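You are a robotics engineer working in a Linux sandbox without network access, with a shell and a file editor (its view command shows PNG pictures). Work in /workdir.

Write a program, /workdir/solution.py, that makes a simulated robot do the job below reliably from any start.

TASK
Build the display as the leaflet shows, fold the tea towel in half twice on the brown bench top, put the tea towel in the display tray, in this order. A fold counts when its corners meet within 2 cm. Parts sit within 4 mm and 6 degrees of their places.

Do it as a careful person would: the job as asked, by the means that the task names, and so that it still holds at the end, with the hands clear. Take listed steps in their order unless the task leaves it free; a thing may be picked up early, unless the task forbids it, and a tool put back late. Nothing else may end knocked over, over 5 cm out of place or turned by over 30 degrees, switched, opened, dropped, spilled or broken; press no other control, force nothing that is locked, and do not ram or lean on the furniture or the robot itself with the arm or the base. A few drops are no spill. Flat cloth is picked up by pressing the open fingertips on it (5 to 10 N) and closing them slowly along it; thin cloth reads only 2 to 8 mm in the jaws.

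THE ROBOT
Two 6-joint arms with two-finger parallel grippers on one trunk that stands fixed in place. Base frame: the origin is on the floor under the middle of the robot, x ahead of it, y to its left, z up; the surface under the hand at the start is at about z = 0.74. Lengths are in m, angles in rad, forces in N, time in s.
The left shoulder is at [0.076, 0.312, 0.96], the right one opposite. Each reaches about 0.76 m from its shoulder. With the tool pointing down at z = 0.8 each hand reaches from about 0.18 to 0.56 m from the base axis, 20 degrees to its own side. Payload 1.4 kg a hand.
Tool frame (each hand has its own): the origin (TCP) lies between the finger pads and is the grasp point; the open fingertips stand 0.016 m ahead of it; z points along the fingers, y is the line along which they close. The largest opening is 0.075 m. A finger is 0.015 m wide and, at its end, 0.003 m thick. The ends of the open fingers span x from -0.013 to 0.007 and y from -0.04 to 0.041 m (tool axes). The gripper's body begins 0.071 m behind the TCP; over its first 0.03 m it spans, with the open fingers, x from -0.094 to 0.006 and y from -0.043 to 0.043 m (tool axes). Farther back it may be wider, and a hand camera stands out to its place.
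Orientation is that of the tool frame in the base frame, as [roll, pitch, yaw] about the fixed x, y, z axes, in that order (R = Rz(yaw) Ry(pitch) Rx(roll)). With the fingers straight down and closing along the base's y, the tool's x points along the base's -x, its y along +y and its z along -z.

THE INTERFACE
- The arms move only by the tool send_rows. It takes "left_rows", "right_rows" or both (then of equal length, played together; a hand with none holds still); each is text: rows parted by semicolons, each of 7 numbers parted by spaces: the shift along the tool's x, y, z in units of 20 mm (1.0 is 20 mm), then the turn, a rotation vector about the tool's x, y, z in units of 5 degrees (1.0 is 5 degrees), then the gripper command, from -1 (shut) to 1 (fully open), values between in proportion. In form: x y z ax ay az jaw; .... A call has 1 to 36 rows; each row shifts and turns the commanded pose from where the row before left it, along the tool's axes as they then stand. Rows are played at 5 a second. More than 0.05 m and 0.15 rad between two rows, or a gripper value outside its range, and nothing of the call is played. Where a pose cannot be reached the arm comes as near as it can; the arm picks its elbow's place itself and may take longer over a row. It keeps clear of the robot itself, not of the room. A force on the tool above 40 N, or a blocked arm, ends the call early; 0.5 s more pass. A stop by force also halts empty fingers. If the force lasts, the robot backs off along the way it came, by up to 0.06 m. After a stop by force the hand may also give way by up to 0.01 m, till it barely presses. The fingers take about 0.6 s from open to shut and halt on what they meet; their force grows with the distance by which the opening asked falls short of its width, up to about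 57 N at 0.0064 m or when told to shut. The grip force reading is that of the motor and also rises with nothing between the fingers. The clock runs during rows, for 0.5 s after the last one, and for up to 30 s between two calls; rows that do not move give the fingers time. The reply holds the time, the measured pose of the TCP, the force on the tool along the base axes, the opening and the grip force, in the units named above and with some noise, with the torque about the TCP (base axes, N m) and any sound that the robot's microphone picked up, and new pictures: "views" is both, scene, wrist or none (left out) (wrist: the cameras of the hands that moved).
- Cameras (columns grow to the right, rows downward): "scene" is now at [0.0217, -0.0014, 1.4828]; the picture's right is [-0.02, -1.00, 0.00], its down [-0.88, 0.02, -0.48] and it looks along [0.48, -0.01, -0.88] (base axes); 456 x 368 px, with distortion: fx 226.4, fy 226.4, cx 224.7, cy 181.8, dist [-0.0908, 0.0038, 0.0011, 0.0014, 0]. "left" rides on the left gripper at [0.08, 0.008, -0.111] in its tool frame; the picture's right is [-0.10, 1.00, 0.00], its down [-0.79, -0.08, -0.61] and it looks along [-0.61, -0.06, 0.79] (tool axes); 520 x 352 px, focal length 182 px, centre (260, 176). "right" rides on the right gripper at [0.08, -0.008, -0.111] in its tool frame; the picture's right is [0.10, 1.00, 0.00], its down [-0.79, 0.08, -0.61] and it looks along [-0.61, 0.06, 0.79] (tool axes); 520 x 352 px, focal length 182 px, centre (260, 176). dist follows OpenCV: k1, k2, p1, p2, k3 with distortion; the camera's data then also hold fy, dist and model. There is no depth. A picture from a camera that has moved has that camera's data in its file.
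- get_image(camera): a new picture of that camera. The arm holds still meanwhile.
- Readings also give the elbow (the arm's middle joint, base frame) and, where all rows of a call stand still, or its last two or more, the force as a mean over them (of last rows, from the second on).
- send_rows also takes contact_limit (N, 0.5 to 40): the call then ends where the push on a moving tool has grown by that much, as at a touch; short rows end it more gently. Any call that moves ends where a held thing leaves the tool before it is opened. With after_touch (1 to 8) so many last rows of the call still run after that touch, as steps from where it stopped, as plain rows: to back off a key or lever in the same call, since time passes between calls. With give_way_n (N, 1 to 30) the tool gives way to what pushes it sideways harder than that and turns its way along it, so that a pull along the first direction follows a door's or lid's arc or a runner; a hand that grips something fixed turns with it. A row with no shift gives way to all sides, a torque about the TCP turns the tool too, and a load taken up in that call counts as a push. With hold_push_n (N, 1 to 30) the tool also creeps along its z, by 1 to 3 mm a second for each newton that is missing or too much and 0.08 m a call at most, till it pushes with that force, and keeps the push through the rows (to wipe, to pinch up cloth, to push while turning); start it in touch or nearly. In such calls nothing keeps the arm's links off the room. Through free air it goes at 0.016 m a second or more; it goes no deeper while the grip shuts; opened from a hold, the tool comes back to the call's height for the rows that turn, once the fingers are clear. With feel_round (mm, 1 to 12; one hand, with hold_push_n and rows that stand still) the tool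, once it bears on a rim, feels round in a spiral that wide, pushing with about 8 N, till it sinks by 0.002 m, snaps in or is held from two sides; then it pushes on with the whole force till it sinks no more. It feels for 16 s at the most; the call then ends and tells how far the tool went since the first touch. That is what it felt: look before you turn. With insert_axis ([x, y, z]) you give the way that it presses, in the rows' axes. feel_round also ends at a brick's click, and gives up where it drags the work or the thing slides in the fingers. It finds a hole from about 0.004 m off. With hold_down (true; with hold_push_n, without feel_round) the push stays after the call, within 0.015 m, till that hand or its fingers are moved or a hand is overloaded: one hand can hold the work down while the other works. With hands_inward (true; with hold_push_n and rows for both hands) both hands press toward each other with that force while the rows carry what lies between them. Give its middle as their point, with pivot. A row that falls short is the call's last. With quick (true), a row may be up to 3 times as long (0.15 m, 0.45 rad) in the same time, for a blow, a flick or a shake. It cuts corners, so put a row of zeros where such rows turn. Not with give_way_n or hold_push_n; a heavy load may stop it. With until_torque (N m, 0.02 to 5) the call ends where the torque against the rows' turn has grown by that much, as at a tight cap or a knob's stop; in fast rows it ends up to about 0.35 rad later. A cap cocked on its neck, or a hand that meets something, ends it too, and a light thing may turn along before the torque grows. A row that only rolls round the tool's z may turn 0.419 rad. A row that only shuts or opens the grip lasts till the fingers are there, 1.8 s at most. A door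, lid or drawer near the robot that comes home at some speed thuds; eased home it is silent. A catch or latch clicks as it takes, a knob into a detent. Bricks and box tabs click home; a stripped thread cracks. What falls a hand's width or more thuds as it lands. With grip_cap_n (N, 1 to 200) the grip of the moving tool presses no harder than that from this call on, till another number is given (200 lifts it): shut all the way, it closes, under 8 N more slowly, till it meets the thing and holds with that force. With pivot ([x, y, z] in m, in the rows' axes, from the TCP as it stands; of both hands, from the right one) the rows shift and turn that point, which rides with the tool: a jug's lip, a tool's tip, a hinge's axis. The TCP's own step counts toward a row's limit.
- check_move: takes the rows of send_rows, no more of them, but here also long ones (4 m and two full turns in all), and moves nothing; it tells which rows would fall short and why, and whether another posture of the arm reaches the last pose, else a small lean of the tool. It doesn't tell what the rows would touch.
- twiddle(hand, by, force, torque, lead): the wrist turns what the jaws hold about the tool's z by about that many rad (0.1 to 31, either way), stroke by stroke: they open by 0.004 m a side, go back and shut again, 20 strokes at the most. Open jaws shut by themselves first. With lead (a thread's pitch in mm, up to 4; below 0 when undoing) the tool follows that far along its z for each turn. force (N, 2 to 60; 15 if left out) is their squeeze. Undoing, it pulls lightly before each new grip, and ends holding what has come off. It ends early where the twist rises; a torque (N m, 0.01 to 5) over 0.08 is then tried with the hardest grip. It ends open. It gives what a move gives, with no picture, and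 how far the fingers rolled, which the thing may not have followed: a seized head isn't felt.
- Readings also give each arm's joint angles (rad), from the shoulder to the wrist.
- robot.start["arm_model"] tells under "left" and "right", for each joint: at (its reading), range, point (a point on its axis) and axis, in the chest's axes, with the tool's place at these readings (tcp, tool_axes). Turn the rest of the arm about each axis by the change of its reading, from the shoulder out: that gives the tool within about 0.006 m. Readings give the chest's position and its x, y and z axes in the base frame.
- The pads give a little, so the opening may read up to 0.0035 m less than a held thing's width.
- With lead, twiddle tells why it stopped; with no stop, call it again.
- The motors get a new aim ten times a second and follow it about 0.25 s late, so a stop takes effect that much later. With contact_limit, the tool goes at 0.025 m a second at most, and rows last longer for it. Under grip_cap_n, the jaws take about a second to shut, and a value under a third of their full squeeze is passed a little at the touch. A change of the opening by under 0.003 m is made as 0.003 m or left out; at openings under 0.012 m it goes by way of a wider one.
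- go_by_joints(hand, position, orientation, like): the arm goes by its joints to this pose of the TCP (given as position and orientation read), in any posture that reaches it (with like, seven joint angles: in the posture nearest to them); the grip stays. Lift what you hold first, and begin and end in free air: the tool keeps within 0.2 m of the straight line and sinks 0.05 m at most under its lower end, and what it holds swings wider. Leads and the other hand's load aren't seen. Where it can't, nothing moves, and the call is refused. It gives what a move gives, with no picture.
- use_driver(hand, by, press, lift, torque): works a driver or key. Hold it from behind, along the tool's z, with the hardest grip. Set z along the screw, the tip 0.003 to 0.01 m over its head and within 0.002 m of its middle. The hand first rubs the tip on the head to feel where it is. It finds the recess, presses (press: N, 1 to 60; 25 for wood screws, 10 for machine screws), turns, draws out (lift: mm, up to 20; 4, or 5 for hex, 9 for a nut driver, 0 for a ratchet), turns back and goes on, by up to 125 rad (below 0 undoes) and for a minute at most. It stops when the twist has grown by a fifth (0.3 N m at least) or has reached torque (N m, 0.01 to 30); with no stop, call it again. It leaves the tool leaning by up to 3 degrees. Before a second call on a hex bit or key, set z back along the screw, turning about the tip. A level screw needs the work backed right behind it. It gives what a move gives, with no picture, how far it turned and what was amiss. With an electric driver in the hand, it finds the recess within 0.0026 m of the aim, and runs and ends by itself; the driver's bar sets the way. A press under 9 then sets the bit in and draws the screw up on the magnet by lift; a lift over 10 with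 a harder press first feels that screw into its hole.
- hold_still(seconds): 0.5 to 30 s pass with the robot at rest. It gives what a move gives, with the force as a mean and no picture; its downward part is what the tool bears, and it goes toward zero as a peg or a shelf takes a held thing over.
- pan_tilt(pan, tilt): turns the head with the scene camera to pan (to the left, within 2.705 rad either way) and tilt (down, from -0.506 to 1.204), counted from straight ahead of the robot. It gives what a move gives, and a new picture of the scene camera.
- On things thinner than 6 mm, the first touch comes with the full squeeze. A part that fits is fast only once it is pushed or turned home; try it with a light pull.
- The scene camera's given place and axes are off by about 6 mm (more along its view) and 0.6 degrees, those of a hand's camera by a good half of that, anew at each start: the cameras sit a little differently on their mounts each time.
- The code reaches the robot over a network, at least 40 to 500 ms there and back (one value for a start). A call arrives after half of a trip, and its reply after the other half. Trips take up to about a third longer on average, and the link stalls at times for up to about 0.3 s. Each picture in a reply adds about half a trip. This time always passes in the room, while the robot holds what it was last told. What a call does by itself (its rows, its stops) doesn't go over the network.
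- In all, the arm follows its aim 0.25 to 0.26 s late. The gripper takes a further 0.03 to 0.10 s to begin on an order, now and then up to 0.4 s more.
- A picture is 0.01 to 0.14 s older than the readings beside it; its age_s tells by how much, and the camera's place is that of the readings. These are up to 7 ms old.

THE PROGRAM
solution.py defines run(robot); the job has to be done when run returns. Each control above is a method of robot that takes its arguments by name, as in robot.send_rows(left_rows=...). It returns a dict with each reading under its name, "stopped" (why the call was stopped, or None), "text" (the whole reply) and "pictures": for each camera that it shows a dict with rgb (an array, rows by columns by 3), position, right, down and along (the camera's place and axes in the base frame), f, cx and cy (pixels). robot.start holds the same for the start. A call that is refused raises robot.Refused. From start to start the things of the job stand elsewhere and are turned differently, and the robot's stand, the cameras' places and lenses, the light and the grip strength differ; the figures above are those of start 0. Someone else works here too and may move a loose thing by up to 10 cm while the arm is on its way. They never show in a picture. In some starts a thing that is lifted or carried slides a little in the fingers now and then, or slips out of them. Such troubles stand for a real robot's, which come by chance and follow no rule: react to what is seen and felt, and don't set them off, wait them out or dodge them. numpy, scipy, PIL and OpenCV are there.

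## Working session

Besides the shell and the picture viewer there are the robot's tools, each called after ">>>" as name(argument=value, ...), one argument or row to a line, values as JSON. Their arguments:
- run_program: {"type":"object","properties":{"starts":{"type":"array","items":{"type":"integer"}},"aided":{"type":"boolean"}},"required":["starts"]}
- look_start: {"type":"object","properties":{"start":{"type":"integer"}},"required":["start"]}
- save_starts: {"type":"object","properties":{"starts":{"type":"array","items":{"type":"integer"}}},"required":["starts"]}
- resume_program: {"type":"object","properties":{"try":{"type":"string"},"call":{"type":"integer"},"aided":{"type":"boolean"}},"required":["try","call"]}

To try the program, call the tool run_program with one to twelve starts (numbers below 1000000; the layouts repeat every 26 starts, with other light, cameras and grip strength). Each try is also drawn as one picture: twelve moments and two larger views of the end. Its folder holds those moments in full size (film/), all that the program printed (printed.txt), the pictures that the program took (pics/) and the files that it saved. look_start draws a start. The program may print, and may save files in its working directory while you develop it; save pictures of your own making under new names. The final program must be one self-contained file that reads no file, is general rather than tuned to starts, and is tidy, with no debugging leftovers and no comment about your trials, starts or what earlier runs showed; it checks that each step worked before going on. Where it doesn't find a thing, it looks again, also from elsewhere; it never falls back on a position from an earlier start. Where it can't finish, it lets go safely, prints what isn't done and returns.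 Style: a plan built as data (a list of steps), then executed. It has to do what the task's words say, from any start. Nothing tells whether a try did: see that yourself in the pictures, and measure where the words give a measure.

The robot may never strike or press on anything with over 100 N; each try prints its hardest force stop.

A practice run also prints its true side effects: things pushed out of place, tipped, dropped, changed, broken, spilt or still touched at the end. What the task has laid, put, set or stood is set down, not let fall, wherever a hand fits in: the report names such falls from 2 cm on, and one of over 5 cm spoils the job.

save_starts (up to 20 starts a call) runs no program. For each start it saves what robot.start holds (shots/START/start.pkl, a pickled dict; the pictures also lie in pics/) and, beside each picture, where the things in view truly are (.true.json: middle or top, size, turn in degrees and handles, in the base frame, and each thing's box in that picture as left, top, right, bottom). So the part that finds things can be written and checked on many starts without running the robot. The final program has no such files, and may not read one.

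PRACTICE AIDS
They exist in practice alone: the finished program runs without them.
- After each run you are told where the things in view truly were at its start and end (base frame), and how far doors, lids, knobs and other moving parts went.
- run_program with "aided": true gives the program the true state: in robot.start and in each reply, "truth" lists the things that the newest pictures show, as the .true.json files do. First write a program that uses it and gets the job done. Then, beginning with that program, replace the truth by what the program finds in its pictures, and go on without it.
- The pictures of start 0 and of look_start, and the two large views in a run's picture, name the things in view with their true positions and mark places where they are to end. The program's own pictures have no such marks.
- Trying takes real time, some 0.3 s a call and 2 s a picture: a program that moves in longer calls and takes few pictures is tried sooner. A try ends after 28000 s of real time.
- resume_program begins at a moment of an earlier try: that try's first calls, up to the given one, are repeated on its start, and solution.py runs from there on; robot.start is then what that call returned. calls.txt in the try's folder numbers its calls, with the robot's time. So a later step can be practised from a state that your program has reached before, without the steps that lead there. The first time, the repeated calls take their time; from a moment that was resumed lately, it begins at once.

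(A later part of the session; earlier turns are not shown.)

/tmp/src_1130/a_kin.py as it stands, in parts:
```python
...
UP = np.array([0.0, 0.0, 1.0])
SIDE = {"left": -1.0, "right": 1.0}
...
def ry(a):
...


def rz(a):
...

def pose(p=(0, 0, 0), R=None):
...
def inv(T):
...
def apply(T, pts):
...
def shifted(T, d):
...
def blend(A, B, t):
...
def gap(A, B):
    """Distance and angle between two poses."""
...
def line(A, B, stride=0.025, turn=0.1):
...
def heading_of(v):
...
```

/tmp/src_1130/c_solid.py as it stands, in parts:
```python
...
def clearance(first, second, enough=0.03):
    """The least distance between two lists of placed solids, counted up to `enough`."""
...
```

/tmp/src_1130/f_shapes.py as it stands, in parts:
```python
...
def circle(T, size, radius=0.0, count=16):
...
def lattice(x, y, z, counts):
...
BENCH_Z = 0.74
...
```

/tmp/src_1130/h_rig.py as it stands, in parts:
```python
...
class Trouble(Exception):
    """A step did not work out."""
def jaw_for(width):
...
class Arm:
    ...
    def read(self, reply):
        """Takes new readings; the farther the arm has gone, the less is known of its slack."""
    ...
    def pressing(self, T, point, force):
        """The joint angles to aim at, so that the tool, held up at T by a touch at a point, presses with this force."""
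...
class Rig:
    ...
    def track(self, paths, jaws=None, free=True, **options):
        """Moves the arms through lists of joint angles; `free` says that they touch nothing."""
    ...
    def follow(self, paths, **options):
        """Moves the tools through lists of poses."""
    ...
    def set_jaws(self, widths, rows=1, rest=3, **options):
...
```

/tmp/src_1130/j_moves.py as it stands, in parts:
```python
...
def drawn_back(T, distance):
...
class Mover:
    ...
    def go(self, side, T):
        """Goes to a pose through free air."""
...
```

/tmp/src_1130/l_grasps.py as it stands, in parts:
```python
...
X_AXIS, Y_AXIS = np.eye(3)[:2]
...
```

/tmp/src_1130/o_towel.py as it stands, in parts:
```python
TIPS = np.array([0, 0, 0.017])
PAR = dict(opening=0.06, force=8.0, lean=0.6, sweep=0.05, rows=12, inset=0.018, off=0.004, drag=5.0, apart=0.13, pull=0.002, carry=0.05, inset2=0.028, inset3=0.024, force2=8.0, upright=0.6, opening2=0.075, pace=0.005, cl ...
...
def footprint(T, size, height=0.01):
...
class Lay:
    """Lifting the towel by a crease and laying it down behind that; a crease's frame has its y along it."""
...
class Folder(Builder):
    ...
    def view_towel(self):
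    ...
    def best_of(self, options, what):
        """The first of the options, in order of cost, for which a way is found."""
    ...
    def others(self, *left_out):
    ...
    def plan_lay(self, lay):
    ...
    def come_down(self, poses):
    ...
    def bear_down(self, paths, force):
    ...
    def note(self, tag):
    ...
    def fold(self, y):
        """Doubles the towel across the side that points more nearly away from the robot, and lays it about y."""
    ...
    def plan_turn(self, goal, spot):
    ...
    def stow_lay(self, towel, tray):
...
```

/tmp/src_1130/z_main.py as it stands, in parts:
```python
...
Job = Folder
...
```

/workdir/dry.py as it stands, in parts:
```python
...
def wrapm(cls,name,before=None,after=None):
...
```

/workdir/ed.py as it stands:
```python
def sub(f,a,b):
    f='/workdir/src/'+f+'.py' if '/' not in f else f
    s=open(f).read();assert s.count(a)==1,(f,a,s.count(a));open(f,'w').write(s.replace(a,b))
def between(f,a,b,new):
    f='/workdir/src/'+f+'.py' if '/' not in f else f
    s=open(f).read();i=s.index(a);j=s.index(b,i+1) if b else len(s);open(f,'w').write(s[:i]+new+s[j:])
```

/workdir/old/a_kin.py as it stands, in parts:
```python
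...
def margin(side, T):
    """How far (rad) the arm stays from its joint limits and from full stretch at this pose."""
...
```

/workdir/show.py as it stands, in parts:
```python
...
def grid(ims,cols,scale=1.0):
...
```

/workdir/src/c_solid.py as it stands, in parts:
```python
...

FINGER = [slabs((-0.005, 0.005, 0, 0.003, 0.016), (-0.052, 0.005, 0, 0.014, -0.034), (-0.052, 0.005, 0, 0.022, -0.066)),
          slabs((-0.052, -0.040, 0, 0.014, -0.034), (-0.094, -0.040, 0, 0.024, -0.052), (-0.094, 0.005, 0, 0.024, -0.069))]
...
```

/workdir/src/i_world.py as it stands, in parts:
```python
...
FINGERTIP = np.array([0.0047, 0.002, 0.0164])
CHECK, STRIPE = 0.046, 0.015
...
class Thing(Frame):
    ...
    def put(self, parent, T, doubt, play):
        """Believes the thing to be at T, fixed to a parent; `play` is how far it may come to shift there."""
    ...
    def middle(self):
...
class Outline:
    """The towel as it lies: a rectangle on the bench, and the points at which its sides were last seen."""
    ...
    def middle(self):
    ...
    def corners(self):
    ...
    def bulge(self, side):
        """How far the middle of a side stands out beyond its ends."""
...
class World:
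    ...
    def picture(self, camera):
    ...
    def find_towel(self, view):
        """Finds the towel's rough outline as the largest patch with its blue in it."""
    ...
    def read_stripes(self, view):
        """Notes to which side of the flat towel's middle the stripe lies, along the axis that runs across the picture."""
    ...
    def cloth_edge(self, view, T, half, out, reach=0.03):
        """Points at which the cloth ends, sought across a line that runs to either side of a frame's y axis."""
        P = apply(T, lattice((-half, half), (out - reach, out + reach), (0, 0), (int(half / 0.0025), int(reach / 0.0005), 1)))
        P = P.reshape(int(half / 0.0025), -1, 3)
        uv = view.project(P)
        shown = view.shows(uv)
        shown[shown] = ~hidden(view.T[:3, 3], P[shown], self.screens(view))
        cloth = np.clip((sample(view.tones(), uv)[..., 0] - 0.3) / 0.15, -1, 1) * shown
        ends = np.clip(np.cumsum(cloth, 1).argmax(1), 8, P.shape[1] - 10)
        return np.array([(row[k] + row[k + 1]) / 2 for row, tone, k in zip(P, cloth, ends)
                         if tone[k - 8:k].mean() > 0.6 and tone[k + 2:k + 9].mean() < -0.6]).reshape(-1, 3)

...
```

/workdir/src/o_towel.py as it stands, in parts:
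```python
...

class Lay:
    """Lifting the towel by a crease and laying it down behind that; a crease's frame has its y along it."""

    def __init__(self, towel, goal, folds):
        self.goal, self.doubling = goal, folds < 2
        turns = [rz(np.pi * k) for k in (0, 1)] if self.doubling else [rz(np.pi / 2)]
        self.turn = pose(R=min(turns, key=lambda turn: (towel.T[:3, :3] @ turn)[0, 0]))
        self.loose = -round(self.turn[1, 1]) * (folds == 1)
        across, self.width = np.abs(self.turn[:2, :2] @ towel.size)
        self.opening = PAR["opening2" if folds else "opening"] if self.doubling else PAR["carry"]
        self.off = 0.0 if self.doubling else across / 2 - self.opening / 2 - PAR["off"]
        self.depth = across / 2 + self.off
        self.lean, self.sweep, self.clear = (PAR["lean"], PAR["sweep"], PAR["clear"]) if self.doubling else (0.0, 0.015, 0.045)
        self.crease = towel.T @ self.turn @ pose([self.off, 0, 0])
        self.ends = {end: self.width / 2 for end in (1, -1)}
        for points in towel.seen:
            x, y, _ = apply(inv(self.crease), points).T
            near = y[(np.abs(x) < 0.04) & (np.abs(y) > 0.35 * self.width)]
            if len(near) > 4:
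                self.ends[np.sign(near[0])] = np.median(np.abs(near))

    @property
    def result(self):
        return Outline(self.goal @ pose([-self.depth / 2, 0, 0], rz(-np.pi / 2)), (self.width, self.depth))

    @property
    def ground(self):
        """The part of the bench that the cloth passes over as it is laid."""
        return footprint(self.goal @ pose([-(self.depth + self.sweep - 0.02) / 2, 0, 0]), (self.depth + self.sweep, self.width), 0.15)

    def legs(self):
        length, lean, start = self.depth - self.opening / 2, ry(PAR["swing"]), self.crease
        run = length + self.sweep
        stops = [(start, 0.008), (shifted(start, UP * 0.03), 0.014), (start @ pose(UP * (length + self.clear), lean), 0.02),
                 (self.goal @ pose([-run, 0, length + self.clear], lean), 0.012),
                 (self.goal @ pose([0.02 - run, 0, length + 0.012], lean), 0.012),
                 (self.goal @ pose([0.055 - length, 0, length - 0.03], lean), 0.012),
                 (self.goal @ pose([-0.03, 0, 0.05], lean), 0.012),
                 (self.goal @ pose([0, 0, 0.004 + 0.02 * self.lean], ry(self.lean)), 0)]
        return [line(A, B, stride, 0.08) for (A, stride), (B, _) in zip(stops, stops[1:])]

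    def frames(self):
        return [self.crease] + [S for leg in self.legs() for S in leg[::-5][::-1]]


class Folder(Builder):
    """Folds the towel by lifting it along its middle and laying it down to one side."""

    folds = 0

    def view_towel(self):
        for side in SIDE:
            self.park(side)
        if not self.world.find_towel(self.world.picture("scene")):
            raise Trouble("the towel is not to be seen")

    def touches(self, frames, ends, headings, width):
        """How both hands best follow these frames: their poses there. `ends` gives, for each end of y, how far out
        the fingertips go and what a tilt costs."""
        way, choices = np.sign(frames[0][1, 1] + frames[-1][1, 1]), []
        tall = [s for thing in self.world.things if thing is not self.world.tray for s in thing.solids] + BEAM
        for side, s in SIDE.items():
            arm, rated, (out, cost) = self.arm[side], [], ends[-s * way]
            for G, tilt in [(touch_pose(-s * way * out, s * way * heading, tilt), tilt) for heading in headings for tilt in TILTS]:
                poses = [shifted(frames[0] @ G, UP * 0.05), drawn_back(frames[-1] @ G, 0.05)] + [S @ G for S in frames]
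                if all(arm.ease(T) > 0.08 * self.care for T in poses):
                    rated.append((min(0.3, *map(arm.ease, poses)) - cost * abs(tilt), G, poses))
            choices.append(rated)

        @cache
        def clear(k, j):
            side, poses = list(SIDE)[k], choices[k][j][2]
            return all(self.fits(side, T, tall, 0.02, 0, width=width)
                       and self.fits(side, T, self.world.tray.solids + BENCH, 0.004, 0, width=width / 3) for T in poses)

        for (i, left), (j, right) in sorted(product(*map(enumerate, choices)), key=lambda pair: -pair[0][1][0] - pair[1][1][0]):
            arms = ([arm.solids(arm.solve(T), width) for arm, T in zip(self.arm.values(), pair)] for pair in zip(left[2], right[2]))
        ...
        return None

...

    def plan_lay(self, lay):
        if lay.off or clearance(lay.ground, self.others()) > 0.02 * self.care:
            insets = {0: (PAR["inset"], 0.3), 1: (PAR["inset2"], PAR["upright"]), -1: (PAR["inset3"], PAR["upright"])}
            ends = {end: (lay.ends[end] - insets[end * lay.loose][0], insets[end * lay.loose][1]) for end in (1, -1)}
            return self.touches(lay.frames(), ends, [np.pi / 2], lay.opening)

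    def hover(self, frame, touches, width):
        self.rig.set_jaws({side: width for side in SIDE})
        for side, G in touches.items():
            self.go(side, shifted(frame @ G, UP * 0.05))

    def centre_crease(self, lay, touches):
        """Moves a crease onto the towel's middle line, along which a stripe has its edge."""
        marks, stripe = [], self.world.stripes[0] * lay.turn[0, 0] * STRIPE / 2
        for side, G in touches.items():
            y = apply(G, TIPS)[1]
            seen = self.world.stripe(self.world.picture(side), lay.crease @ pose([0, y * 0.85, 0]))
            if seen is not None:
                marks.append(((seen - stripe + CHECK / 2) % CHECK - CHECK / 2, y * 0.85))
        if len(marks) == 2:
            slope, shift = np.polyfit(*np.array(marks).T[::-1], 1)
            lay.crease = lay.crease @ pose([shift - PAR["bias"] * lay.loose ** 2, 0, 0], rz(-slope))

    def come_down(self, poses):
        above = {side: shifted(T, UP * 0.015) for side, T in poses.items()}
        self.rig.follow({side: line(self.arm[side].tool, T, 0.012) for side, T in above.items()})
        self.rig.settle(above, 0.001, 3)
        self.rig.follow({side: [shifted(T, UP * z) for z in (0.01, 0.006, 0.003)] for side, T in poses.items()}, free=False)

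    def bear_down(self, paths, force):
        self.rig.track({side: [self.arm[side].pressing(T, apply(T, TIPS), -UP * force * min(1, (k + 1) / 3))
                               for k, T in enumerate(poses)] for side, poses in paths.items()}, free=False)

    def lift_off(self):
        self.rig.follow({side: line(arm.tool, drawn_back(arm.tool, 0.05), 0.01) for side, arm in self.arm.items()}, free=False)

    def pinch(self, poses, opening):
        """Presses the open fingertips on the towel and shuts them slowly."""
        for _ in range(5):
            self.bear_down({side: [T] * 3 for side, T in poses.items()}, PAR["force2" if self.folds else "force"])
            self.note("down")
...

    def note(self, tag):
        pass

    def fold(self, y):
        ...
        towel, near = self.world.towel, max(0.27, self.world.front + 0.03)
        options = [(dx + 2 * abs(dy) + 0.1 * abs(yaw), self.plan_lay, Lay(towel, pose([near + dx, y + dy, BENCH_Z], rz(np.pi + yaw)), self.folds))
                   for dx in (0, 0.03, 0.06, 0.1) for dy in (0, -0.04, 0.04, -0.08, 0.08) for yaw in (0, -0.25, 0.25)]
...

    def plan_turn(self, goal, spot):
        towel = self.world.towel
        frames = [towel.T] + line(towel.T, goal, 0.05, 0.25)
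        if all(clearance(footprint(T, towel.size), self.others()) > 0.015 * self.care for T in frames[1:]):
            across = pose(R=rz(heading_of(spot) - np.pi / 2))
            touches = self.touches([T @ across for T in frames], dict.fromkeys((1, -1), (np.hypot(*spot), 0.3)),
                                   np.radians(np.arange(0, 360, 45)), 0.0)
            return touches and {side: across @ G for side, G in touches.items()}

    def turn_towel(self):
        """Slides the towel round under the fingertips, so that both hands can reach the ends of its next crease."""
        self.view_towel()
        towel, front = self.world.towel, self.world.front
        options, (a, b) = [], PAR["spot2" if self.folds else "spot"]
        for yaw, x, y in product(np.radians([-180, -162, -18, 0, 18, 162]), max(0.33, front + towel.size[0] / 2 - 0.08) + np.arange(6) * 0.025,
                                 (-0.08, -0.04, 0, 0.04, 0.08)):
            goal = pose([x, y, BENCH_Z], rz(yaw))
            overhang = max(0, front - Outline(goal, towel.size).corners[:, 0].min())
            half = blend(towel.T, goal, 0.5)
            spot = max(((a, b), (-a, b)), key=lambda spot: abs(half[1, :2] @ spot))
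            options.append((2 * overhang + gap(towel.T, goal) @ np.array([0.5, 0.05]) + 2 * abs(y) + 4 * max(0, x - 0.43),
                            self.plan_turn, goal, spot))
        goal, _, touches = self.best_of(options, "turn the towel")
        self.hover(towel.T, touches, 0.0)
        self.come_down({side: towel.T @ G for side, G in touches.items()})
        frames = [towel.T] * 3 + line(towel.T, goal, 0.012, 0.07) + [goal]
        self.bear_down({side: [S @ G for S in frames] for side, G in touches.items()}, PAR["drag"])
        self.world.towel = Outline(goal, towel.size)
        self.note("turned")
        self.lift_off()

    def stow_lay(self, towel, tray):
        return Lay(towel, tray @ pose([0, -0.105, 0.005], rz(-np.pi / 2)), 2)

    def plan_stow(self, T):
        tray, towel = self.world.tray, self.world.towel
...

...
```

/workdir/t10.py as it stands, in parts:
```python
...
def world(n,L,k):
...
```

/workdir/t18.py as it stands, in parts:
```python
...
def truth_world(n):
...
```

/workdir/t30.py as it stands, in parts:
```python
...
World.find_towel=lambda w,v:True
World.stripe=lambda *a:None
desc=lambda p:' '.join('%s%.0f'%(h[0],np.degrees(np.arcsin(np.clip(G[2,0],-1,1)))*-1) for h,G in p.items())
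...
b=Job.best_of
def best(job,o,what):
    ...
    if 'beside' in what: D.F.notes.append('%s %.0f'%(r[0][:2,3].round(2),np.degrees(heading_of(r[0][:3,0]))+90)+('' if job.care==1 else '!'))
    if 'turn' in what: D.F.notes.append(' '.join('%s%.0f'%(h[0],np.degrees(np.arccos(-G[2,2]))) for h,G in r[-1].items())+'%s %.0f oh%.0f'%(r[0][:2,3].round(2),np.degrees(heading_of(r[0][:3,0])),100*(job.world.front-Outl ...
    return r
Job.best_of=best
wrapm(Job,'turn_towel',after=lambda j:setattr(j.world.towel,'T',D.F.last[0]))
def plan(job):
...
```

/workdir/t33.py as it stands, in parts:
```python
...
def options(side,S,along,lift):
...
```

```bash
cd /workdir && cat > /tmp/e.py <<'E'
from ed import *
sub('i_world','''        P = apply(T, lattice((-half, half), (out - reach, out + reach), (0, 0), (int(half / 0.0025), int(reach / 0.0005), 1)))
        P = P.reshape(int(half / 0.0025), -1, 3)
''','''        count = int(half / 0.0025)
        P = apply(T, lattice((-half, half), (out - reach, out + reach), (0, 0), (count, int(reach / 0.0005), 1)))
        P = P.reshape(-1, count, 3).swapaxes(0, 1)
''')
f='o_towel'
between(f,'PAR = ','TILTS','''PAR = dict(opening=0.06, force=8.0, lean=0.6, sweep=0.05, inset=0.014, off=0.006, drag=5.0, pull=0.002, carry=0.06, loose=0.005, spine=0.02,
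           force2=8.0, opening2=0.075, pace=0.005, clear=0.04, swing=0.6, spot=(0.11, 0.11), spot2=(0.11, 0.06), pull2=0.002, tilt=0.45,
           apart=0.065, roll=0.06, lean3=0.6, swing3=0.6, sweep3=0.02, release=0.035)
''')
between(f,'class Lay','class Folder','''class Lay:
    """Lifting the towel along a line and laying it down behind that. The line's frame has its y along it and its x
    toward the robot; `ends` tells, for each way along y, how far out the fingertips go and at what tilt."""

    def __init__(self, towel, turn, goal, opening, head, ends):
        self.turn, self.goal, self.opening, self.head, self.ends = turn, goal, opening, head, ends
        across, self.width = np.abs(turn[:2, :2] @ towel.size)
        self.depth = across if head else across / 2
        self.tail = self.depth - (head or opening / 2)
        self.crease = towel.T @ pose(R=turn) @ pose([across / 2 - head if head else 0, 0, 0])
        self.lean, self.swing, self.sweep = (PAR["lean3"], PAR["swing3"], PAR["sweep3"]) if head else (PAR["lean"], PAR["swing"], PAR["sweep"])
        self.clear = 0.05 if head else PAR["clear"]

    @property
    def result(self):
        return Outline(self.goal @ pose([self.head - self.depth / 2, 0, 0], rz(-np.pi / 2)), (self.width, self.depth))

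    @property
    def ground(self):
        """The part of the bench that the cloth passes over as it is laid."""
        return footprint(self.goal @ pose([-(self.depth + self.sweep - 0.02) / 2, 0, 0]), (self.depth + self.sweep, self.width), 0.15)

    def jaws_at(self, width):
        """The frame of the jaws as they shut; at the towel's side, the finger that stands on the cloth stays put."""
        return self.crease @ pose([width / 2, 0, 0.001], ry(PAR["roll"])) if self.head else self.crease

    def legs(self):
        tail, lean, start = self.tail, ry(self.swing), self.jaws_at(0.0)
        run = tail + self.sweep
        stops = [(start, 0.008), (shifted(start, UP * 0.03), 0.014), (self.crease @ pose(UP * (tail + self.clear), lean), 0.02),
                 (self.goal @ pose([-run, 0, tail + self.clear], lean), 0.012),
                 (self.goal @ pose([0.02 - run, 0, tail + 0.012], lean), 0.012),
                 (self.goal @ pose([0.055 - tail, 0, tail - 0.03], lean), 0.012),
                 (self.goal @ pose([-0.03, 0, 0.05], lean), 0.012),
                 (self.goal @ pose([0, 0, 0.004 + 0.02 * self.lean], ry(self.lean)), 0)]
        return [line(A, B, stride, 0.08) for (A, stride), (B, _) in zip(stops, stops[1:])]

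    def frames(self):
        return [self.jaws_at(self.opening)] + [S for leg in self.legs() for S in leg[::-5][::-1]]


class Fold(Lay):
    """Lifting the towel along its middle. Once it is doubled, its lower ply is caught by the margin that shows at
    the loose side."""

    def __init__(self, towel, goal, doubled):
        turn = min((rz(0), rz(np.pi)), key=lambda turn: (towel.T[:3, :3] @ turn)[0, 0])
        self.loose = -round(turn[1, 1]) * doubled
        self.insets = {end: {0: PAR["inset"], 1: PAR["loose"], -1: PAR["spine"]}[end * self.loose] for end in (1, -1)}
        ends = {end: (towel.size[1] / 2 - inset - 0.004, PAR["tilt"] * (end == self.loose)) for end, inset in self.insets.items()}
        super().__init__(towel, turn, goal, PAR["opening2" if doubled else "opening"], 0.0, ends)


''')
sub(f,'''            raise Trouble("the towel is not to be seen")
''','''            raise Trouble("the towel is not to be seen")
        if not self.folds:
            self.world.read_stripes(view)
''')
sub(f,'''        if not self.world.find_towel(self.world.picture("scene")):''','''        view = self.world.picture("scene")
        if not self.world.find_towel(view):''')
sub(f,'''        """How both hands best follow these frames: their poses there. `ends` gives, for each end of y, how far out
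        the fingertips go and what a tilt costs."""''','''        """How both hands best follow these frames: their poses there. `ends` gives, for each end of y, how far out
        the fingertips go and the best tilt."""''')
sub(f,"arm, rated, (out, cost) =","arm, rated, (out, best) =")
sub(f,"- cost * abs(tilt), G, poses))","- (0.4 + 2 * best) * abs(tilt - best), G, poses))")
between(f,'    def plan_lay','    def come_down','''    def plan_lay(self, lay):
        if lay.head or clearance(lay.ground, self.others()) > 0.02 * self.care:
            return self.touches(lay.frames(), lay.ends, [np.pi / 2], lay.opening)

    def hover(self, frame, touches, width):
        self.rig.set_jaws({side: width for side in touches})
        for side, G in touches.items():
            self.go(side, shifted(frame @ G, UP * 0.05))

    def edge_miss(self, view, fold, G, height=0.002):
        """How far along the crease the fingertips at G have to go to stand rightly inside the towel's edge."""
        end = np.sign(G[1, 3])
        frame, out = fold.crease @ pose(UP * height, rz(np.pi * (end < 0))), end * apply(G, FINGERTIP * (1, 0, 1))[1]
        x, y, _ = apply(inv(frame), self.world.cloth_edge(view, frame, 0.055, out + fold.insets[end])).T
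        if len(x) < 10:
            return 0.0
        return end * (np.polyval(np.polyfit(x, y, 2), np.array([-0.5, 0.5]) * fold.opening).min() - fold.insets[end] - out)

    def aim_pinch(self, fold, touches):
        """Moves a crease onto the towel's middle line, along which a stripe has its edge, and the hands to its ends."""
        views = {side: self.world.picture(side) for side in SIDE}
        marks, stripe = [], self.world.stripes[0] * fold.turn[0, 0] * STRIPE / 2
        for side, G in touches.items():
            y = apply(G, TIPS)[1] * 0.8
            seen = self.world.stripe(views[side], fold.crease @ pose([0, y, 0]))
            if seen is not None:
                marks.append(((seen - stripe + CHECK / 2) % CHECK - CHECK / 2, y))
        if len(marks) == 2:
            slope, shift = np.polyfit(*np.array(marks).T[::-1], 1)
            fold.crease = fold.crease @ pose([shift, 0, 0], rz(-slope))
        for side, G in touches.items():
            touches[side] = shifted(G, Y_AXIS * self.edge_miss(views[side], fold, G))

    def find_margin(self, fold, touches):
        """Presses the fingertips on the towel, and sets those at its loose side anew till they stand on the margin."""
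        side = next(side for side, G in touches.items() if G[1, 3] * fold.loose > 0)
        for _ in range(3):
            self.bear_down({side: [fold.crease @ G] * 3 for side, G in touches.items()}, PAR["force2"])
            G = inv(fold.crease) @ self.arm[side].tool
            miss = self.edge_miss(self.world.picture(side), fold, G, apply(G, FINGERTIP * (1, 0, 1))[2] - 0.001)
            self.note(miss)
            if abs(miss) < 0.0025:
                return
            self.rig.follow({side: [shifted(fold.crease @ touches[side], UP * z) for z in (0.004, 0.012)]}, free=False)
            touches[side] = shifted(touches[side], Y_AXIS * miss)
            self.come_down({side: fold.crease @ touches[side]})

''')
between(f,'    def bear_down','    def note','''    def bear_down(self, paths, force, **options):
        return self.rig.track({side: [self.arm[side].pressing(T, apply(T, TIPS), -UP * force * min(1, (k + 1) / 3))
                                      for k, T in enumerate(poses)] for side, poses in paths.items()}, free=False, **options)

    def lift_off(self, sides=SIDE):
        self.rig.follow({side: line(self.arm[side].tool, drawn_back(self.arm[side].tool, 0.05), 0.01) for side in sides}, free=False)

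    def pinch(self, lay, touches):
        """Presses the open fingertips on the towel and shuts them slowly."""
        arms = [self.arm[side] for side in touches]
        for _ in range(6):
            width = max(arm.width for arm in arms)
            shares = np.r_[[1] * 4, np.linspace(1, 0, 2 + int(width / PAR["pace"])), 0, 0]
            jaws = {arm.side: (arm.jaw + 1) * shares - 1 for arm in arms}
            if self.bear_down({side: [lay.jaws_at(width * share) @ G for share in shares] for side, G in touches.items()},
                              PAR["force2" if self.folds else "force"], jaws=jaws):
                break
            for arm in arms:
                arm.jaw, arm.aim_known = jaw_for(arm.width - 0.002), True
        self.note("shut")
        if min(arm.width for arm in arms) < 0.001:
            self.rig.set_jaws({side: lay.opening for side in touches}, 6)
            self.lift_off(touches)
            raise Trouble("the fingers have not caught the towel")

    def lay(self, lay, touches):
        self.hover(lay.jaws_at(lay.opening), touches, lay.opening)
        self.lay_now = lay
        if not lay.head:
            self.aim_pinch(lay, touches)
        self.come_down({side: lay.jaws_at(lay.opening) @ G for side, G in touches.items()})
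        if self.folds == 1:
            self.find_margin(lay, touches)
        self.note("down")
        self.pinch(lay, touches)
        grips = {side: shifted(G, Y_AXIS * PAR["pull2" if self.folds else "pull"] * np.sign(G[1, 3])) for side, G in touches.items()}
        for k, leg in enumerate(lay.legs()):
            self.rig.follow({side: [S @ G for S in leg] for side, G in grips.items()}, free=False)
            self.note(k)
        self.rig.set_jaws({side: PAR["release"] if lay.head else 0.024 for side in touches}, 4)
        self.note("open")
        self.lift_off(touches)
        self.world.towel, self.folds = lay.result, self.folds + 1
        self.world.stripes = self.world.stripes @ lay.turn[:2, :2] @ rz(-np.pi / 2)[:2, :2]

''')
sub(f,"self.plan_lay, Lay(towel, pose([near","self.plan_lay, Fold(towel, pose([near")
between(f,'    def plan_turn','    def stow_lay','''    def plan_turn(self, via, goal, spot):
        towel = self.world.towel
        frames = [towel.T] + line(towel.T, via, 0.05) + line(via, goal, 0.05, 0.25)
        if all(clearance(footprint(T, towel.size), self.others()) > 0.015 * self.care for T in frames[2:]):
            across = pose(R=rz(heading_of(spot) - np.pi / 2))
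            touches = self.touches([T @ across for T in frames], dict.fromkeys((1, -1), (np.hypot(*spot), 0.0)),
                                   np.radians(np.arange(0, 360, 45)), 0.0)
            return touches and {side: across @ G for side, G in touches.items()}

    def turn_towel(self):
        """Slides the towel round under the fingertips, so that both hands can reach the ends of its next crease.
        The end of the flat towel that bulges more goes to the far side, from where it comes to lie underneath."""
        self.view_towel()
        towel, front = self.world.towel, self.world.front
        options, (a, b) = [], PAR["spot2" if self.folds else "spot"]
        ways = (0, 180) if self.folds else (180 * (towel.bulge(2) > towel.bulge(0)),)
        for way, yaw, x, y, aside in product(ways, (-18, 0, 18), max(0.33, front + towel.size[0] / 2 - 0.08) + np.arange(6) * 0.025,
                                             (-0.08, -0.04, 0, 0.04, 0.08), ((0, 0), (-0.03, 0), (0, -0.05), (-0.04, -0.05))):
            via, goal = shifted(towel.T, np.r_[aside, 0]), pose([x, y, BENCH_Z], rz(np.radians(way + yaw)))
            overhang = max(0, front - Outline(goal, towel.size).corners[:, 0].min())
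            half = blend(towel.T, goal, 0.5)
            spot = max(((a, b), (-a, b)), key=lambda spot: abs(half[1, :2] @ spot))
            options.append((2 * overhang + gap(via, goal) @ np.array([0.5, 0.05]) + 2 * abs(y) + 4 * max(0, x - 0.43) + np.hypot(*aside),
                            self.plan_turn, via, goal, spot))
        via, goal, _, touches = self.best_of(options, "turn the towel")
        self.hover(towel.T, touches, 0.0)
        self.come_down({side: towel.T @ G for side, G in touches.items()})
        frames = [towel.T] * 2 + line(towel.T, via, 0.012) + line(via, goal, 0.012, 0.07) + [goal]
        self.bear_down({side: [S @ G for S in frames] for side, G in touches.items()}, PAR["drag"])
        self.world.towel = Outline(goal, towel.size)
        self.lift_off()

''')
between(f,'    def stow_lay','    def plan_stow','''    def stow_lay(self, goal):
        return Lay(self.world.towel, rz(np.pi / 2), goal, PAR["carry"], PAR["carry"] - PAR["off"], dict.fromkeys((1, -1), (PAR["apart"], 0.0)))

''')
sub('t30.py','x','x') if 0 else None
s=open('t30.py').read().replace("r[0][:2,3].round(2),np.degrees(heading_of(r[0][:3,0])),100*(job.world.front-Outline(r[0],","r[1][:2,3].round(2),np.degrees(heading_of(r[1][:3,0])),100*(job.world.front-Outline(r[1],").replace("D.F.last[0])","D.F.last[1])").replace("World.stripe=lambda *a:None","World.stripe=lambda *a:None;Job.edge_miss=lambda *a:0.0")
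open('t30.py','w').write(s)
E
python3 /tmp/e.py; (OMP_NUM_THREADS=1 LAST=14 python3 t30.py 0 1 2 3 4 5 6 7 8 9 10 11 12 > /tmp/a.txt & OMP_NUM_THREADS=1 LAST=14 python3 t30.py 13 14 15 16 17 18 19 20 21 22 23 24 25 > /tmp/b.txt; wait); cat /tmp/a.txt /tmp/b.txt
```

```text
0 | d | l17 r26[0.43 0.  ] 0 oh5 | [0.34 0.  ] -0 l0 r9 | l17 r0[0.43 0.  ] 0 oh-2 | [0.34 0.1 ] -0 l9 r26 8s
1 | d | l33 r43[0.5 0. ] 0 oh8 | [0.38 0.  ] -0 l17 r9 | l17 r17[0.43 0.  ] 0 oh8 | [0.38 0.1 ] -0 l9 r26 3s
2 | d | l26 r17[ 0.43 -0.08] 0 oh5 | [0.34 0.  ] -0 l9 r0 | l17 r17[0.43 0.  ] 180 oh-2 | [0.34 0.06] -14 l26 r9 7s
3 | d | FAIL Trouble('no way to turn the towel')best_of < best < turn_towel < g < dry 5s
4 | d | l0 r11[0.41 0.  ] 0 oh8 | [0.35 0.  ] -0 l0 r9 | l17 r0[0.41 0.  ] 0 oh1 | [0.35 0.1 ] -0 l9 r26 10s
5 | d | l17 r9[ 0.43 -0.04] 0 oh5 | [0.34 0.  ] -0 l9 r0 | l26 r0[0.43 0.  ] 0 oh-2 | [0.34 0.1 ] -14 l26 r9 8s
6 | d | FAIL Trouble('no way to turn the towel')best_of < best < turn_towel < g < dry 4s
7 | d | l0 r17[0.4 0. ] 0 oh8! | [0.34 0.  ] -0 l0 r9 | l26 r0[0.43 0.  ] 0 oh-2 | [0.34 0.1 ] -0 l9 r26 12s
8 | d | l9 r0[0.38 0.  ] 0 oh8! | [0.33 0.  ] -0 l9 r0 | l9 r0[0.43 0.  ] 18 oh-1 | [0.33 0.1 ] -0 l9 r26 10s
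9 | d | l11 r0[0.4 0. ] 0 oh-2 | [0.33 0.  ] -0 l0 r9 | l17 r0[0.43 0.  ] 18 oh-9 | [0.33 0.1 ] -0 l9 r26 8s
10 | d | l0 r17[0.41 0.  ] 0 oh3 | [0.33 0.  ] -0 l9 r9 | l0 r9[0.43 0.  ] 18 oh-3 | [0.33 0.1 ] -0 l9 r26 7s
11 | d | l11 r17[0.44 0.  ] 0 oh1 | [0.33 0.  ] -0 l9 r9 | l0 r9[0.43 0.  ] 18 oh-3 | [0.33 0.1 ] -0 l9 r26 8s
12 | d | l11 r0[ 0.43 -0.04] 0 oh1 | [0.33 0.  ] -0 l9 r9 | l9 r0[0.43 0.  ] 18 oh-4 | [0.33 0.06] -0 l9 r26 7s
13 | d | l9 r0[0.4 0. ] 0 oh3 | [0.33 0.  ] -0 l9 r9 | l9 r0[0.43 0.  ] 18 oh-4 | [0.33 0.1 ] -0 l9 r26 7s
14 | d | l17 r17[ 0.43 -0.04] 0 oh5 | [0.34 0.  ] -0 l0 r9 | l26 r0[0.43 0.  ] 0 oh-2 | [0.34 0.1 ] -14 l26 r9 7s
15 | d | l9 r17[0.4 0. ] 0 oh3! | [0.33 0.  ] -0 l9 r0 | l0 r9[0.43 0.  ] 18 oh-4 | [0.33 0.1 ] -0 l9 r26 172s
16 | d | l0 r0[0.42 0.  ] 0 oh1 | [0.33 0.  ] -0 l0 r9 | l9 r0[0.43 0.  ] 18 oh-5 | [0.33 0.1 ] -0 l9 r26 6s
17 | d | l17 r17[0.43 0.  ] 0 oh5 | [0.34 0.  ] -0 l9 r0 | l26 r0[0.43 0.  ] 0 oh-2 | [0.34 0.1 ] -0 l9 r26 5s
18 | d | l17 r9[ 0.43 -0.08] 0 oh5! | [0.34 0.  ] -14 l17 r-11 | l11 r39[0.41 0.  ] 180 oh1 | [0.34 0.02] -0 l26 r9 7s
19 | d | l17 r39[0.45 0.  ] 0 oh8 | [0.33 0.  ] -0 l9 r9 | l17 r0[0.42 0.  ] 0 oh3 | [0.33 0.1 ] -0 l0 r33 2s
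20 | d | FAIL Trouble('no way to turn the towel')best_of < best < turn_towel < g < dry 3s
21 | d | l11 r0[ 0.38 -0.04] 0 oh2 | [0.33 0.  ] -0 l0 r9 | l0 r0[0.36 0.  ] 18 oh-0 | [0.33 0.06] -0 l9 r26 7s
22 | d | FAIL Trouble('no way to turn the towel')best_of < best < turn_towel < g < dry 4s
23 | d | l17 r9[0.4 0. ] -18 oh12! | [0.34 0.  ] -14 l17 r-11 | l17 r0[0.43 0.  ] 0 oh-2 | [0.34 0.1 ] -0 l9 r26 11s
24 | d | l0 r0[0.42 0.  ] 0 oh3 | [0.33 0.  ] -0 l9 r9 | l17 r0[0.43 0.  ] 18 oh-3 | [0.33 0.1 ] -0 l9 r26 5s
25 | d | l26 r33[0.46 0.  ] 0 oh8 | [0.34 0.  ] -0 l9 r0 | l26 r0[0.43 0.  ] 0 oh3 | [0.34 0.1 ] -0 l9 r26 2s
```

```bash
cd /workdir && cat > t53.py <<'E'
from lib import *
from t18 import truth_world
ims=[]
for n in map(int,sys.argv[1:]):
    w,job=truth_world(n);im=np.full((250,330,3),255,np.uint8);px=lambda P:np.rint(np.c_[(0.66-P[:,1])/.004,(1.0-P[:,0])/.004]).astype(np.int32)
    for t in w.things[:6]:
        for s,T in t.solids: cv2.polylines(im,[cv2.convexHull(px(apply(T,s.skin)))],True,(0,0,0),1)
    cv2.polylines(im,[cv2.convexHull(px(w.towel.corners))],True,(255,0,0),1)
    cv2.circle(im,tuple(map(int,px(w.towel.middle[None])[0])),70,(255,150,150));cv2.line(im,(0,int((1-w.front)/.004)),(330,int((1-w.front)/.004)),(0,0,255))
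    cv2.circle(im,(165,250),40,(0,150,0));cv2.putText(im,'%d %s f%.2f'%(n,w.towel.middle[:2].round(2),w.front),(3,12),0,0.45,(0,0,255),1);ims.append(im)
cv2.imwrite('v/a.png',grid(ims,3,1))
E
python3 t53.py 3 6 20 22 7 8 15 18 23; grep -n "^LEAFLET\|^BLOCK" -A4 src/f_shapes.py
```

```text
65:BLOCK = Shape([BLOCK_BODY], [creases(BLOCK_BODY)], "khaki",
66-              lattice((-0.08, 0.08), (-0.02, 0.02), (0.004, 0.018), (8, 2, 2)))
67-POST = Shape([rod((0, 0, 0), (0, 0, 0.11), DOWEL, 12)],
68-             [dowel_edges(0, 0.11)] + [circle(pose([0, 0, z]), 0.0053, 0, 12) for z in (0, 0.11)], "dark wood",
69-             lattice((0, 0), (0, 0), (0.005, 0.105), (1, 1, 14)), FLAT[:1])
--
83:LEAFLET = Shape([slabs((-0.21, 0.21, -0.097, 0.097, 0), (-0.21, 0.21, -0.004, 0.004, 0.265))],
84-                [loop(0.21, -0.097, 0.097, 0, 0.01)]
85-                + [stroke((x, y, 0), (x, y / 2, 0.135), 0, 0.01) for x in (-0.21, 0.21) for y in (-0.097, 0.097)],
86-                "cream", lattice((-0.2, 0.2), (-0.08, 0.08), (0.03, 0.03), (10, 3, 1)))
87-BENCH = [(slabs((0.1, 1.1, -1.0, 1.0, BENCH_Z - 0.1), (0.1, 1.1, -1.0, 1.0, BENCH_Z - 0.004)), pose())]
```

View /workdir/v/a.png

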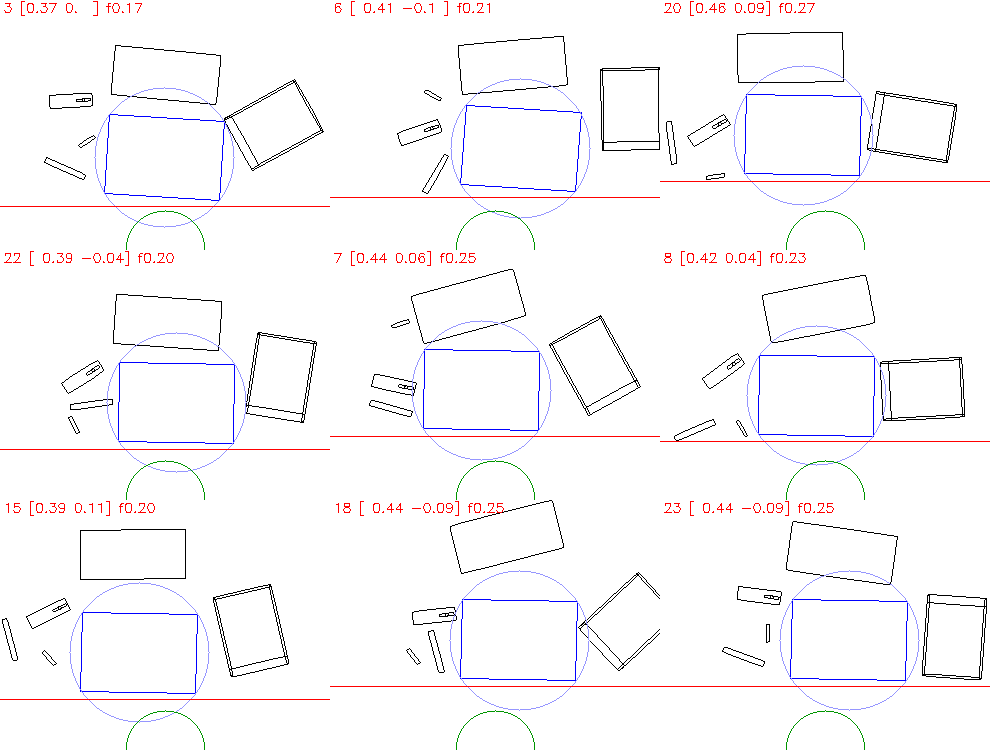

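```bash
cd /workdir && cat > /tmp/e.py <<'E'
from ed import *
f='o_towel'
between(f,'    def plan_turn','    def stow_lay','''    def plan_turn(self, goal, spot):
        towel, across = self.world.towel, pose(R=rz(heading_of(spot) - np.pi / 2))
        outlines = [thing.corners for thing in self.world.things if thing.known and not thing.parent]
        path = [towel.T] + [shifted(T, swerve(Outline(T, towel.size).corners, outlines, min(0.003 * k, 0.015 * self.care)))
                            for k, T in enumerate(line(towel.T, goal, 0.012, 0.06))]
        if all(T[0, 3] - abs(T[0, :2] @ spot) > self.world.front + 0.02 for T in path):
            touches = self.touches([T @ across for T in path[:1] + path[::-4][::-1]], dict.fromkeys((1, -1), (np.hypot(*spot), 0.0)),
                                   np.radians(np.arange(0, 360, 45)), 0.0)
            return touches and (path, {side: across @ G for side, G in touches.items()})

    def turn_towel(self):
        """Slides the towel round under the fingertips, so that both hands can reach the ends of its next crease.
        The end of the flat towel that bulges more goes to the far side, from where it comes to lie underneath."""
        self.view_towel()
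        towel, front = self.world.towel, self.world.front
        options, (a, b) = [], PAR["spot2" if self.folds else "spot"]
        ways = (0, 180) if self.folds else (180 * (towel.bulge(2) > towel.bulge(0)),)
        for way, yaw, x, y in product(ways, (-18, 0, 18), max(0.33, front + towel.size[0] / 2 - 0.08) + np.arange(6) * 0.025,
                                      (-0.08, -0.04, 0, 0.04, 0.08)):
            goal = pose([x, y, BENCH_Z], rz(np.radians(way + yaw)))
            overhang = max(0, front - Outline(goal, towel.size).corners[:, 0].min())
            half = blend(towel.T, goal, 0.5)
            spot = max(((a, b), (-a, b)), key=lambda spot: abs(half[1, :2] @ spot))
            options.append((2 * overhang + gap(towel.T, goal) @ np.array([0.5, 0.05]) + 2 * abs(y) + 4 * max(0, x - 0.43),
                            self.plan_turn, goal, spot))
        path, touches = self.best_of(options, "turn the towel")[-1]
        self.hover(towel.T, touches, 0.0)
        self.come_down({side: towel.T @ G for side, G in touches.items()})
        self.bear_down({side: [T @ G for T in path[:1] * 2 + path + path[-1:]] for side, G in touches.items()}, PAR["drag"])
        self.world.towel = Outline(path[-1], towel.size)
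        self.lift_off()

''')
sub('i_world','''    @property
    def middle(self):
        return apply(self.T, self.shape.middle)
''','''    @property
    def middle(self):
        return apply(self.T, self.shape.middle)

    @property
    def corners(self):
        return apply(self.T, self.shape.corners)
''')
sub('c_solid','''FINGER = [slabs''','''def swerve(corners, outlines, margin):
    """A short level shift that takes a body with these corners clear of others, as seen from above."""
    ways, shift = np.array([rz(angle)[0] for angle in np.radians(np.arange(0, 360, 3))]), np.zeros(3)
    for outline in outlines * 2:
        needs = (outline @ ways.T).max(0) - ((corners + shift) @ ways.T).min(0) + margin
        shift += ways[needs.argmin()] * max(0, needs.min())
    return shift


FINGER = [slabs''')
s=open('t30.py').read()
a=s.index("    if 'turn' in what");b=s.index("    return r")
s=s[:a]+'''    if 'turn' in what:
        path,G=r[-1];oh=[100*(job.world.front-Outline(T,job.world.towel.size).corners[:,0].min()) for T in path]
        D.F.notes.append(' '.join('%s%.0f'%(h[0],np.degrees(np.arccos(-G[2,2]))) for h,G in G.items())+'%s %.0f oh%.0f/%.0f j%.0f'%(path[-1][:2,3].round(2),np.degrees(heading_of(path[-1][:3,0])),max(oh),oh[-1],1000*max(gap(a,b)[0] for a,b in zip(path,path[1:])))+('' if job.care==1 else '!'))
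'''+s[b:]
s=s.replace("wrapm(Job,'turn_towel',after=lambda j:setattr(j.world.towel,'T',D.F.last[1]))\n","")
open('t30.py','w').write(s)
E
python3 /tmp/e.py; cat > dt.sh <<'E'
(OMP_NUM_THREADS=1 python3 t30.py 0 1 2 3 4 5 6 7 8 9 10 11 12 > /tmp/a.txt & OMP_NUM_THREADS=1 python3 t30.py 13 14 15 16 17 18 19 20 21 22 23 24 25 > /tmp/b.txt; wait); cat /tmp/a.txt /tmp/b.txt
E
LAST=14 sh dt.sh
```

```text
0 | d | l17 r26[0.43 0.  ] -0 oh10/6 j4 | [0.34 0.  ] -0 l0 r9 | l17 r0[0.43 0.  ] 0 oh1/-2 j1 | [0.34 0.1 ] -0 l9 r26 7s
1 | d | l33 r43[0.5 0. ] 0 oh12/8 j7 | [0.38 0.  ] -0 l17 r9 | l26 r17[0.48 0.  ] 18 oh6/6 j1 | [0.38 0.1 ] -0 l9 r26 2s
2 | d | l0 r17[0.43 0.  ] -0 oh10/6 j48 | [0.34 0.  ] -0 l9 r0 | l26 r0[0.43 0.  ] 0 oh1/-2 j20 | [0.34 0.06] -14 l26 r9 6s
3 | d | l0 r11[0.34 0.  ] 0 oh15/6 j11 | FAIL Trouble('no way to fold the towel')best_of < best < fold < dry 22s
4 | d | l0 r11[0.44 0.  ] 0 oh10/5 j4 | [0.35 0.  ] -0 l0 r9 | l17 r0[0.41 0.  ] 0 oh2/1 j2 | [0.35 0.1 ] -0 l9 r26 8s
5 | d | l17 r9[0.43 0.  ] -0 oh13/6 j46 | [0.34 0.  ] -0 l9 r0 | l26 r0[0.43 0.  ] 0 oh1/-2 j1 | [0.34 0.1 ] -14 l26 r9 6s
6 | d | l0 r0[ 0.38 -0.  ] -0 oh15/6 j13 | [0.33 0.  ] -0 l9 r0 | l17 r0[0.43 0.  ] 18 oh-1/-3 j4 | [0.33 0.06] -0 l9 r26 7s
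7 | d | l0 r17[ 0.42 -0.  ] -0 oh13/7 j11 | [0.34 0.  ] -0 l0 r9 | l26 r0[0.43 0.  ] 0 oh1/-2 j1 | [0.34 0.1 ] -0 l9 r26 9s
8 | d | l9 r0[ 0.39 -0.01] 0 oh14/7 j12 | [0.33 0.  ] -0 l9 r0 | l9 r0[0.43 0.  ] 18 oh-0/-1 j1 | [0.33 0.1 ] -0 l9 r26 7s
9 | d | l11 r0[ 0.42 -0.  ] 18 oh3/1 j5 | [0.33 0.  ] -0 l0 r9 | l17 r0[0.43 0.  ] 18 oh-8/-9 j1 | [0.33 0.1 ] -0 l9 r26 7s
10 | d | l0 r17[ 0.42 -0.01] -0 oh8/2 j9 | [0.33 0.  ] -0 l9 r9 | l0 r9[0.43 0.  ] 18 oh-3/-3 j1 | [0.33 0.1 ] -0 l9 r26 7s
11 | d | l11 r17[0.44 0.  ] 0 oh5/1 j2 | [0.33 0.  ] -0 l9 r9 | l0 r9[0.43 0.  ] 18 oh-2/-3 j1 | [0.33 0.1 ] -0 l9 r26 8s
12 | d | l0 r0[0.43 0.  ] -0 oh9/1 j42 | [0.33 0.  ] -0 l9 r9 | l9 r0[0.43 0.  ] 18 oh-3/-4 j1 | [0.33 0.06] -0 l9 r26 6s
13 | d | l0 r0[0.43 0.  ] -0 oh7/1 j1 | [0.33 0.  ] -0 l9 r9 | l9 r0[0.43 0.  ] 18 oh-3/-4 j1 | [0.33 0.1 ] -0 l9 r26 7s
14 | d | l17 r17[0.43 0.  ] -0 oh12/6 j29 | [0.34 0.  ] -0 l0 r9 | l26 r0[0.43 0.  ] 0 oh1/-2 j1 | [0.34 0.1 ] -14 l26 r9 6s
15 | d | l0 r17[0.43 0.  ] -0 oh9/1 j9 | [0.33 0.  ] -0 l9 r0 | l0 r9[0.43 0.  ] 18 oh-3/-4 j1 | [0.33 0.1 ] -0 l9 r26 6s
16 | d | l0 r0[0.42 0.  ] -0 oh7/1 j2 | [0.33 0.  ] -0 l0 r9 | l9 r0[0.43 0.  ] 18 oh-5/-5 j1 | [0.33 0.1 ] -0 l9 r26 6s
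17 | d | l17 r17[0.43 0.  ] -0 oh10/6 j2 | [0.34 0.  ] -0 l9 r0 | l26 r0[0.43 0.  ] 0 oh1/-2 j1 | [0.34 0.1 ] -0 l9 r26 8s
18 | d | l17 r9[ 0.43 -0.02] -0 oh16/6 j93 | [0.34 0.  ] -14 l17 r-11 | l17 r0[0.43 0.  ] -0 oh2/-2 j20 | [0.34 0.02] -0 l9 r26 10s
19 | d | l17 r39[0.45 0.  ] -0 oh12/8 j13 | [0.33 0.  ] -0 l9 r9 | l26 r0[0.45 0.  ] 0 oh5/1 j0 | [0.33 0.1 ] -0 l0 r33 2s
20 | d | l0 r26[ 0.4  -0.02] 18 oh18/14 j20 | [0.33 0.  ] -0 l9 r0 | l26 r0[0.43 0.  ] 0 oh3/1 j1 | [0.33 0.1 ] -0 l9 r26 13s
21 | d | l0 r0[0.4 0. ] -0 oh9/-1 j48 | [0.33 0.  ] -0 l0 r9 | l17 r0[0.43 0.  ] 18 oh-7/-8 j5 | [0.33 0.06] -0 l9 r26 6s
22 | d | l0 r11[0.36 0.  ] -0 oh17/8 j14 | FAIL Trouble('no way to fold the towel')best_of < best < fold < dry 16s
23 | d | l17 r0[0.43 0.  ] -0 oh14/6 j30 | [0.34 0.  ] -14 l17 r-11 | l17 r0[0.43 0.  ] -0 oh1/-2 j2 | [0.34 0.1 ] -0 l9 r26 9s
24 | d | l17 r0[0.42 0.  ] 0 oh8/3 j1 | [0.33 0.  ] -0 l9 r9 | l17 r0[0.43 0.  ] 18 oh-2/-3 j1 | [0.33 0.1 ] -0 l9 r26 9s
25 | d | l26 r33[0.46 0.  ] -0 oh12/8 j3 | [0.34 0.  ] -0 l9 r0 | l17 r0[0.43 0.  ] 18 oh6/6 j1 | [0.34 0.1 ] -0 l9 r26 2s
```

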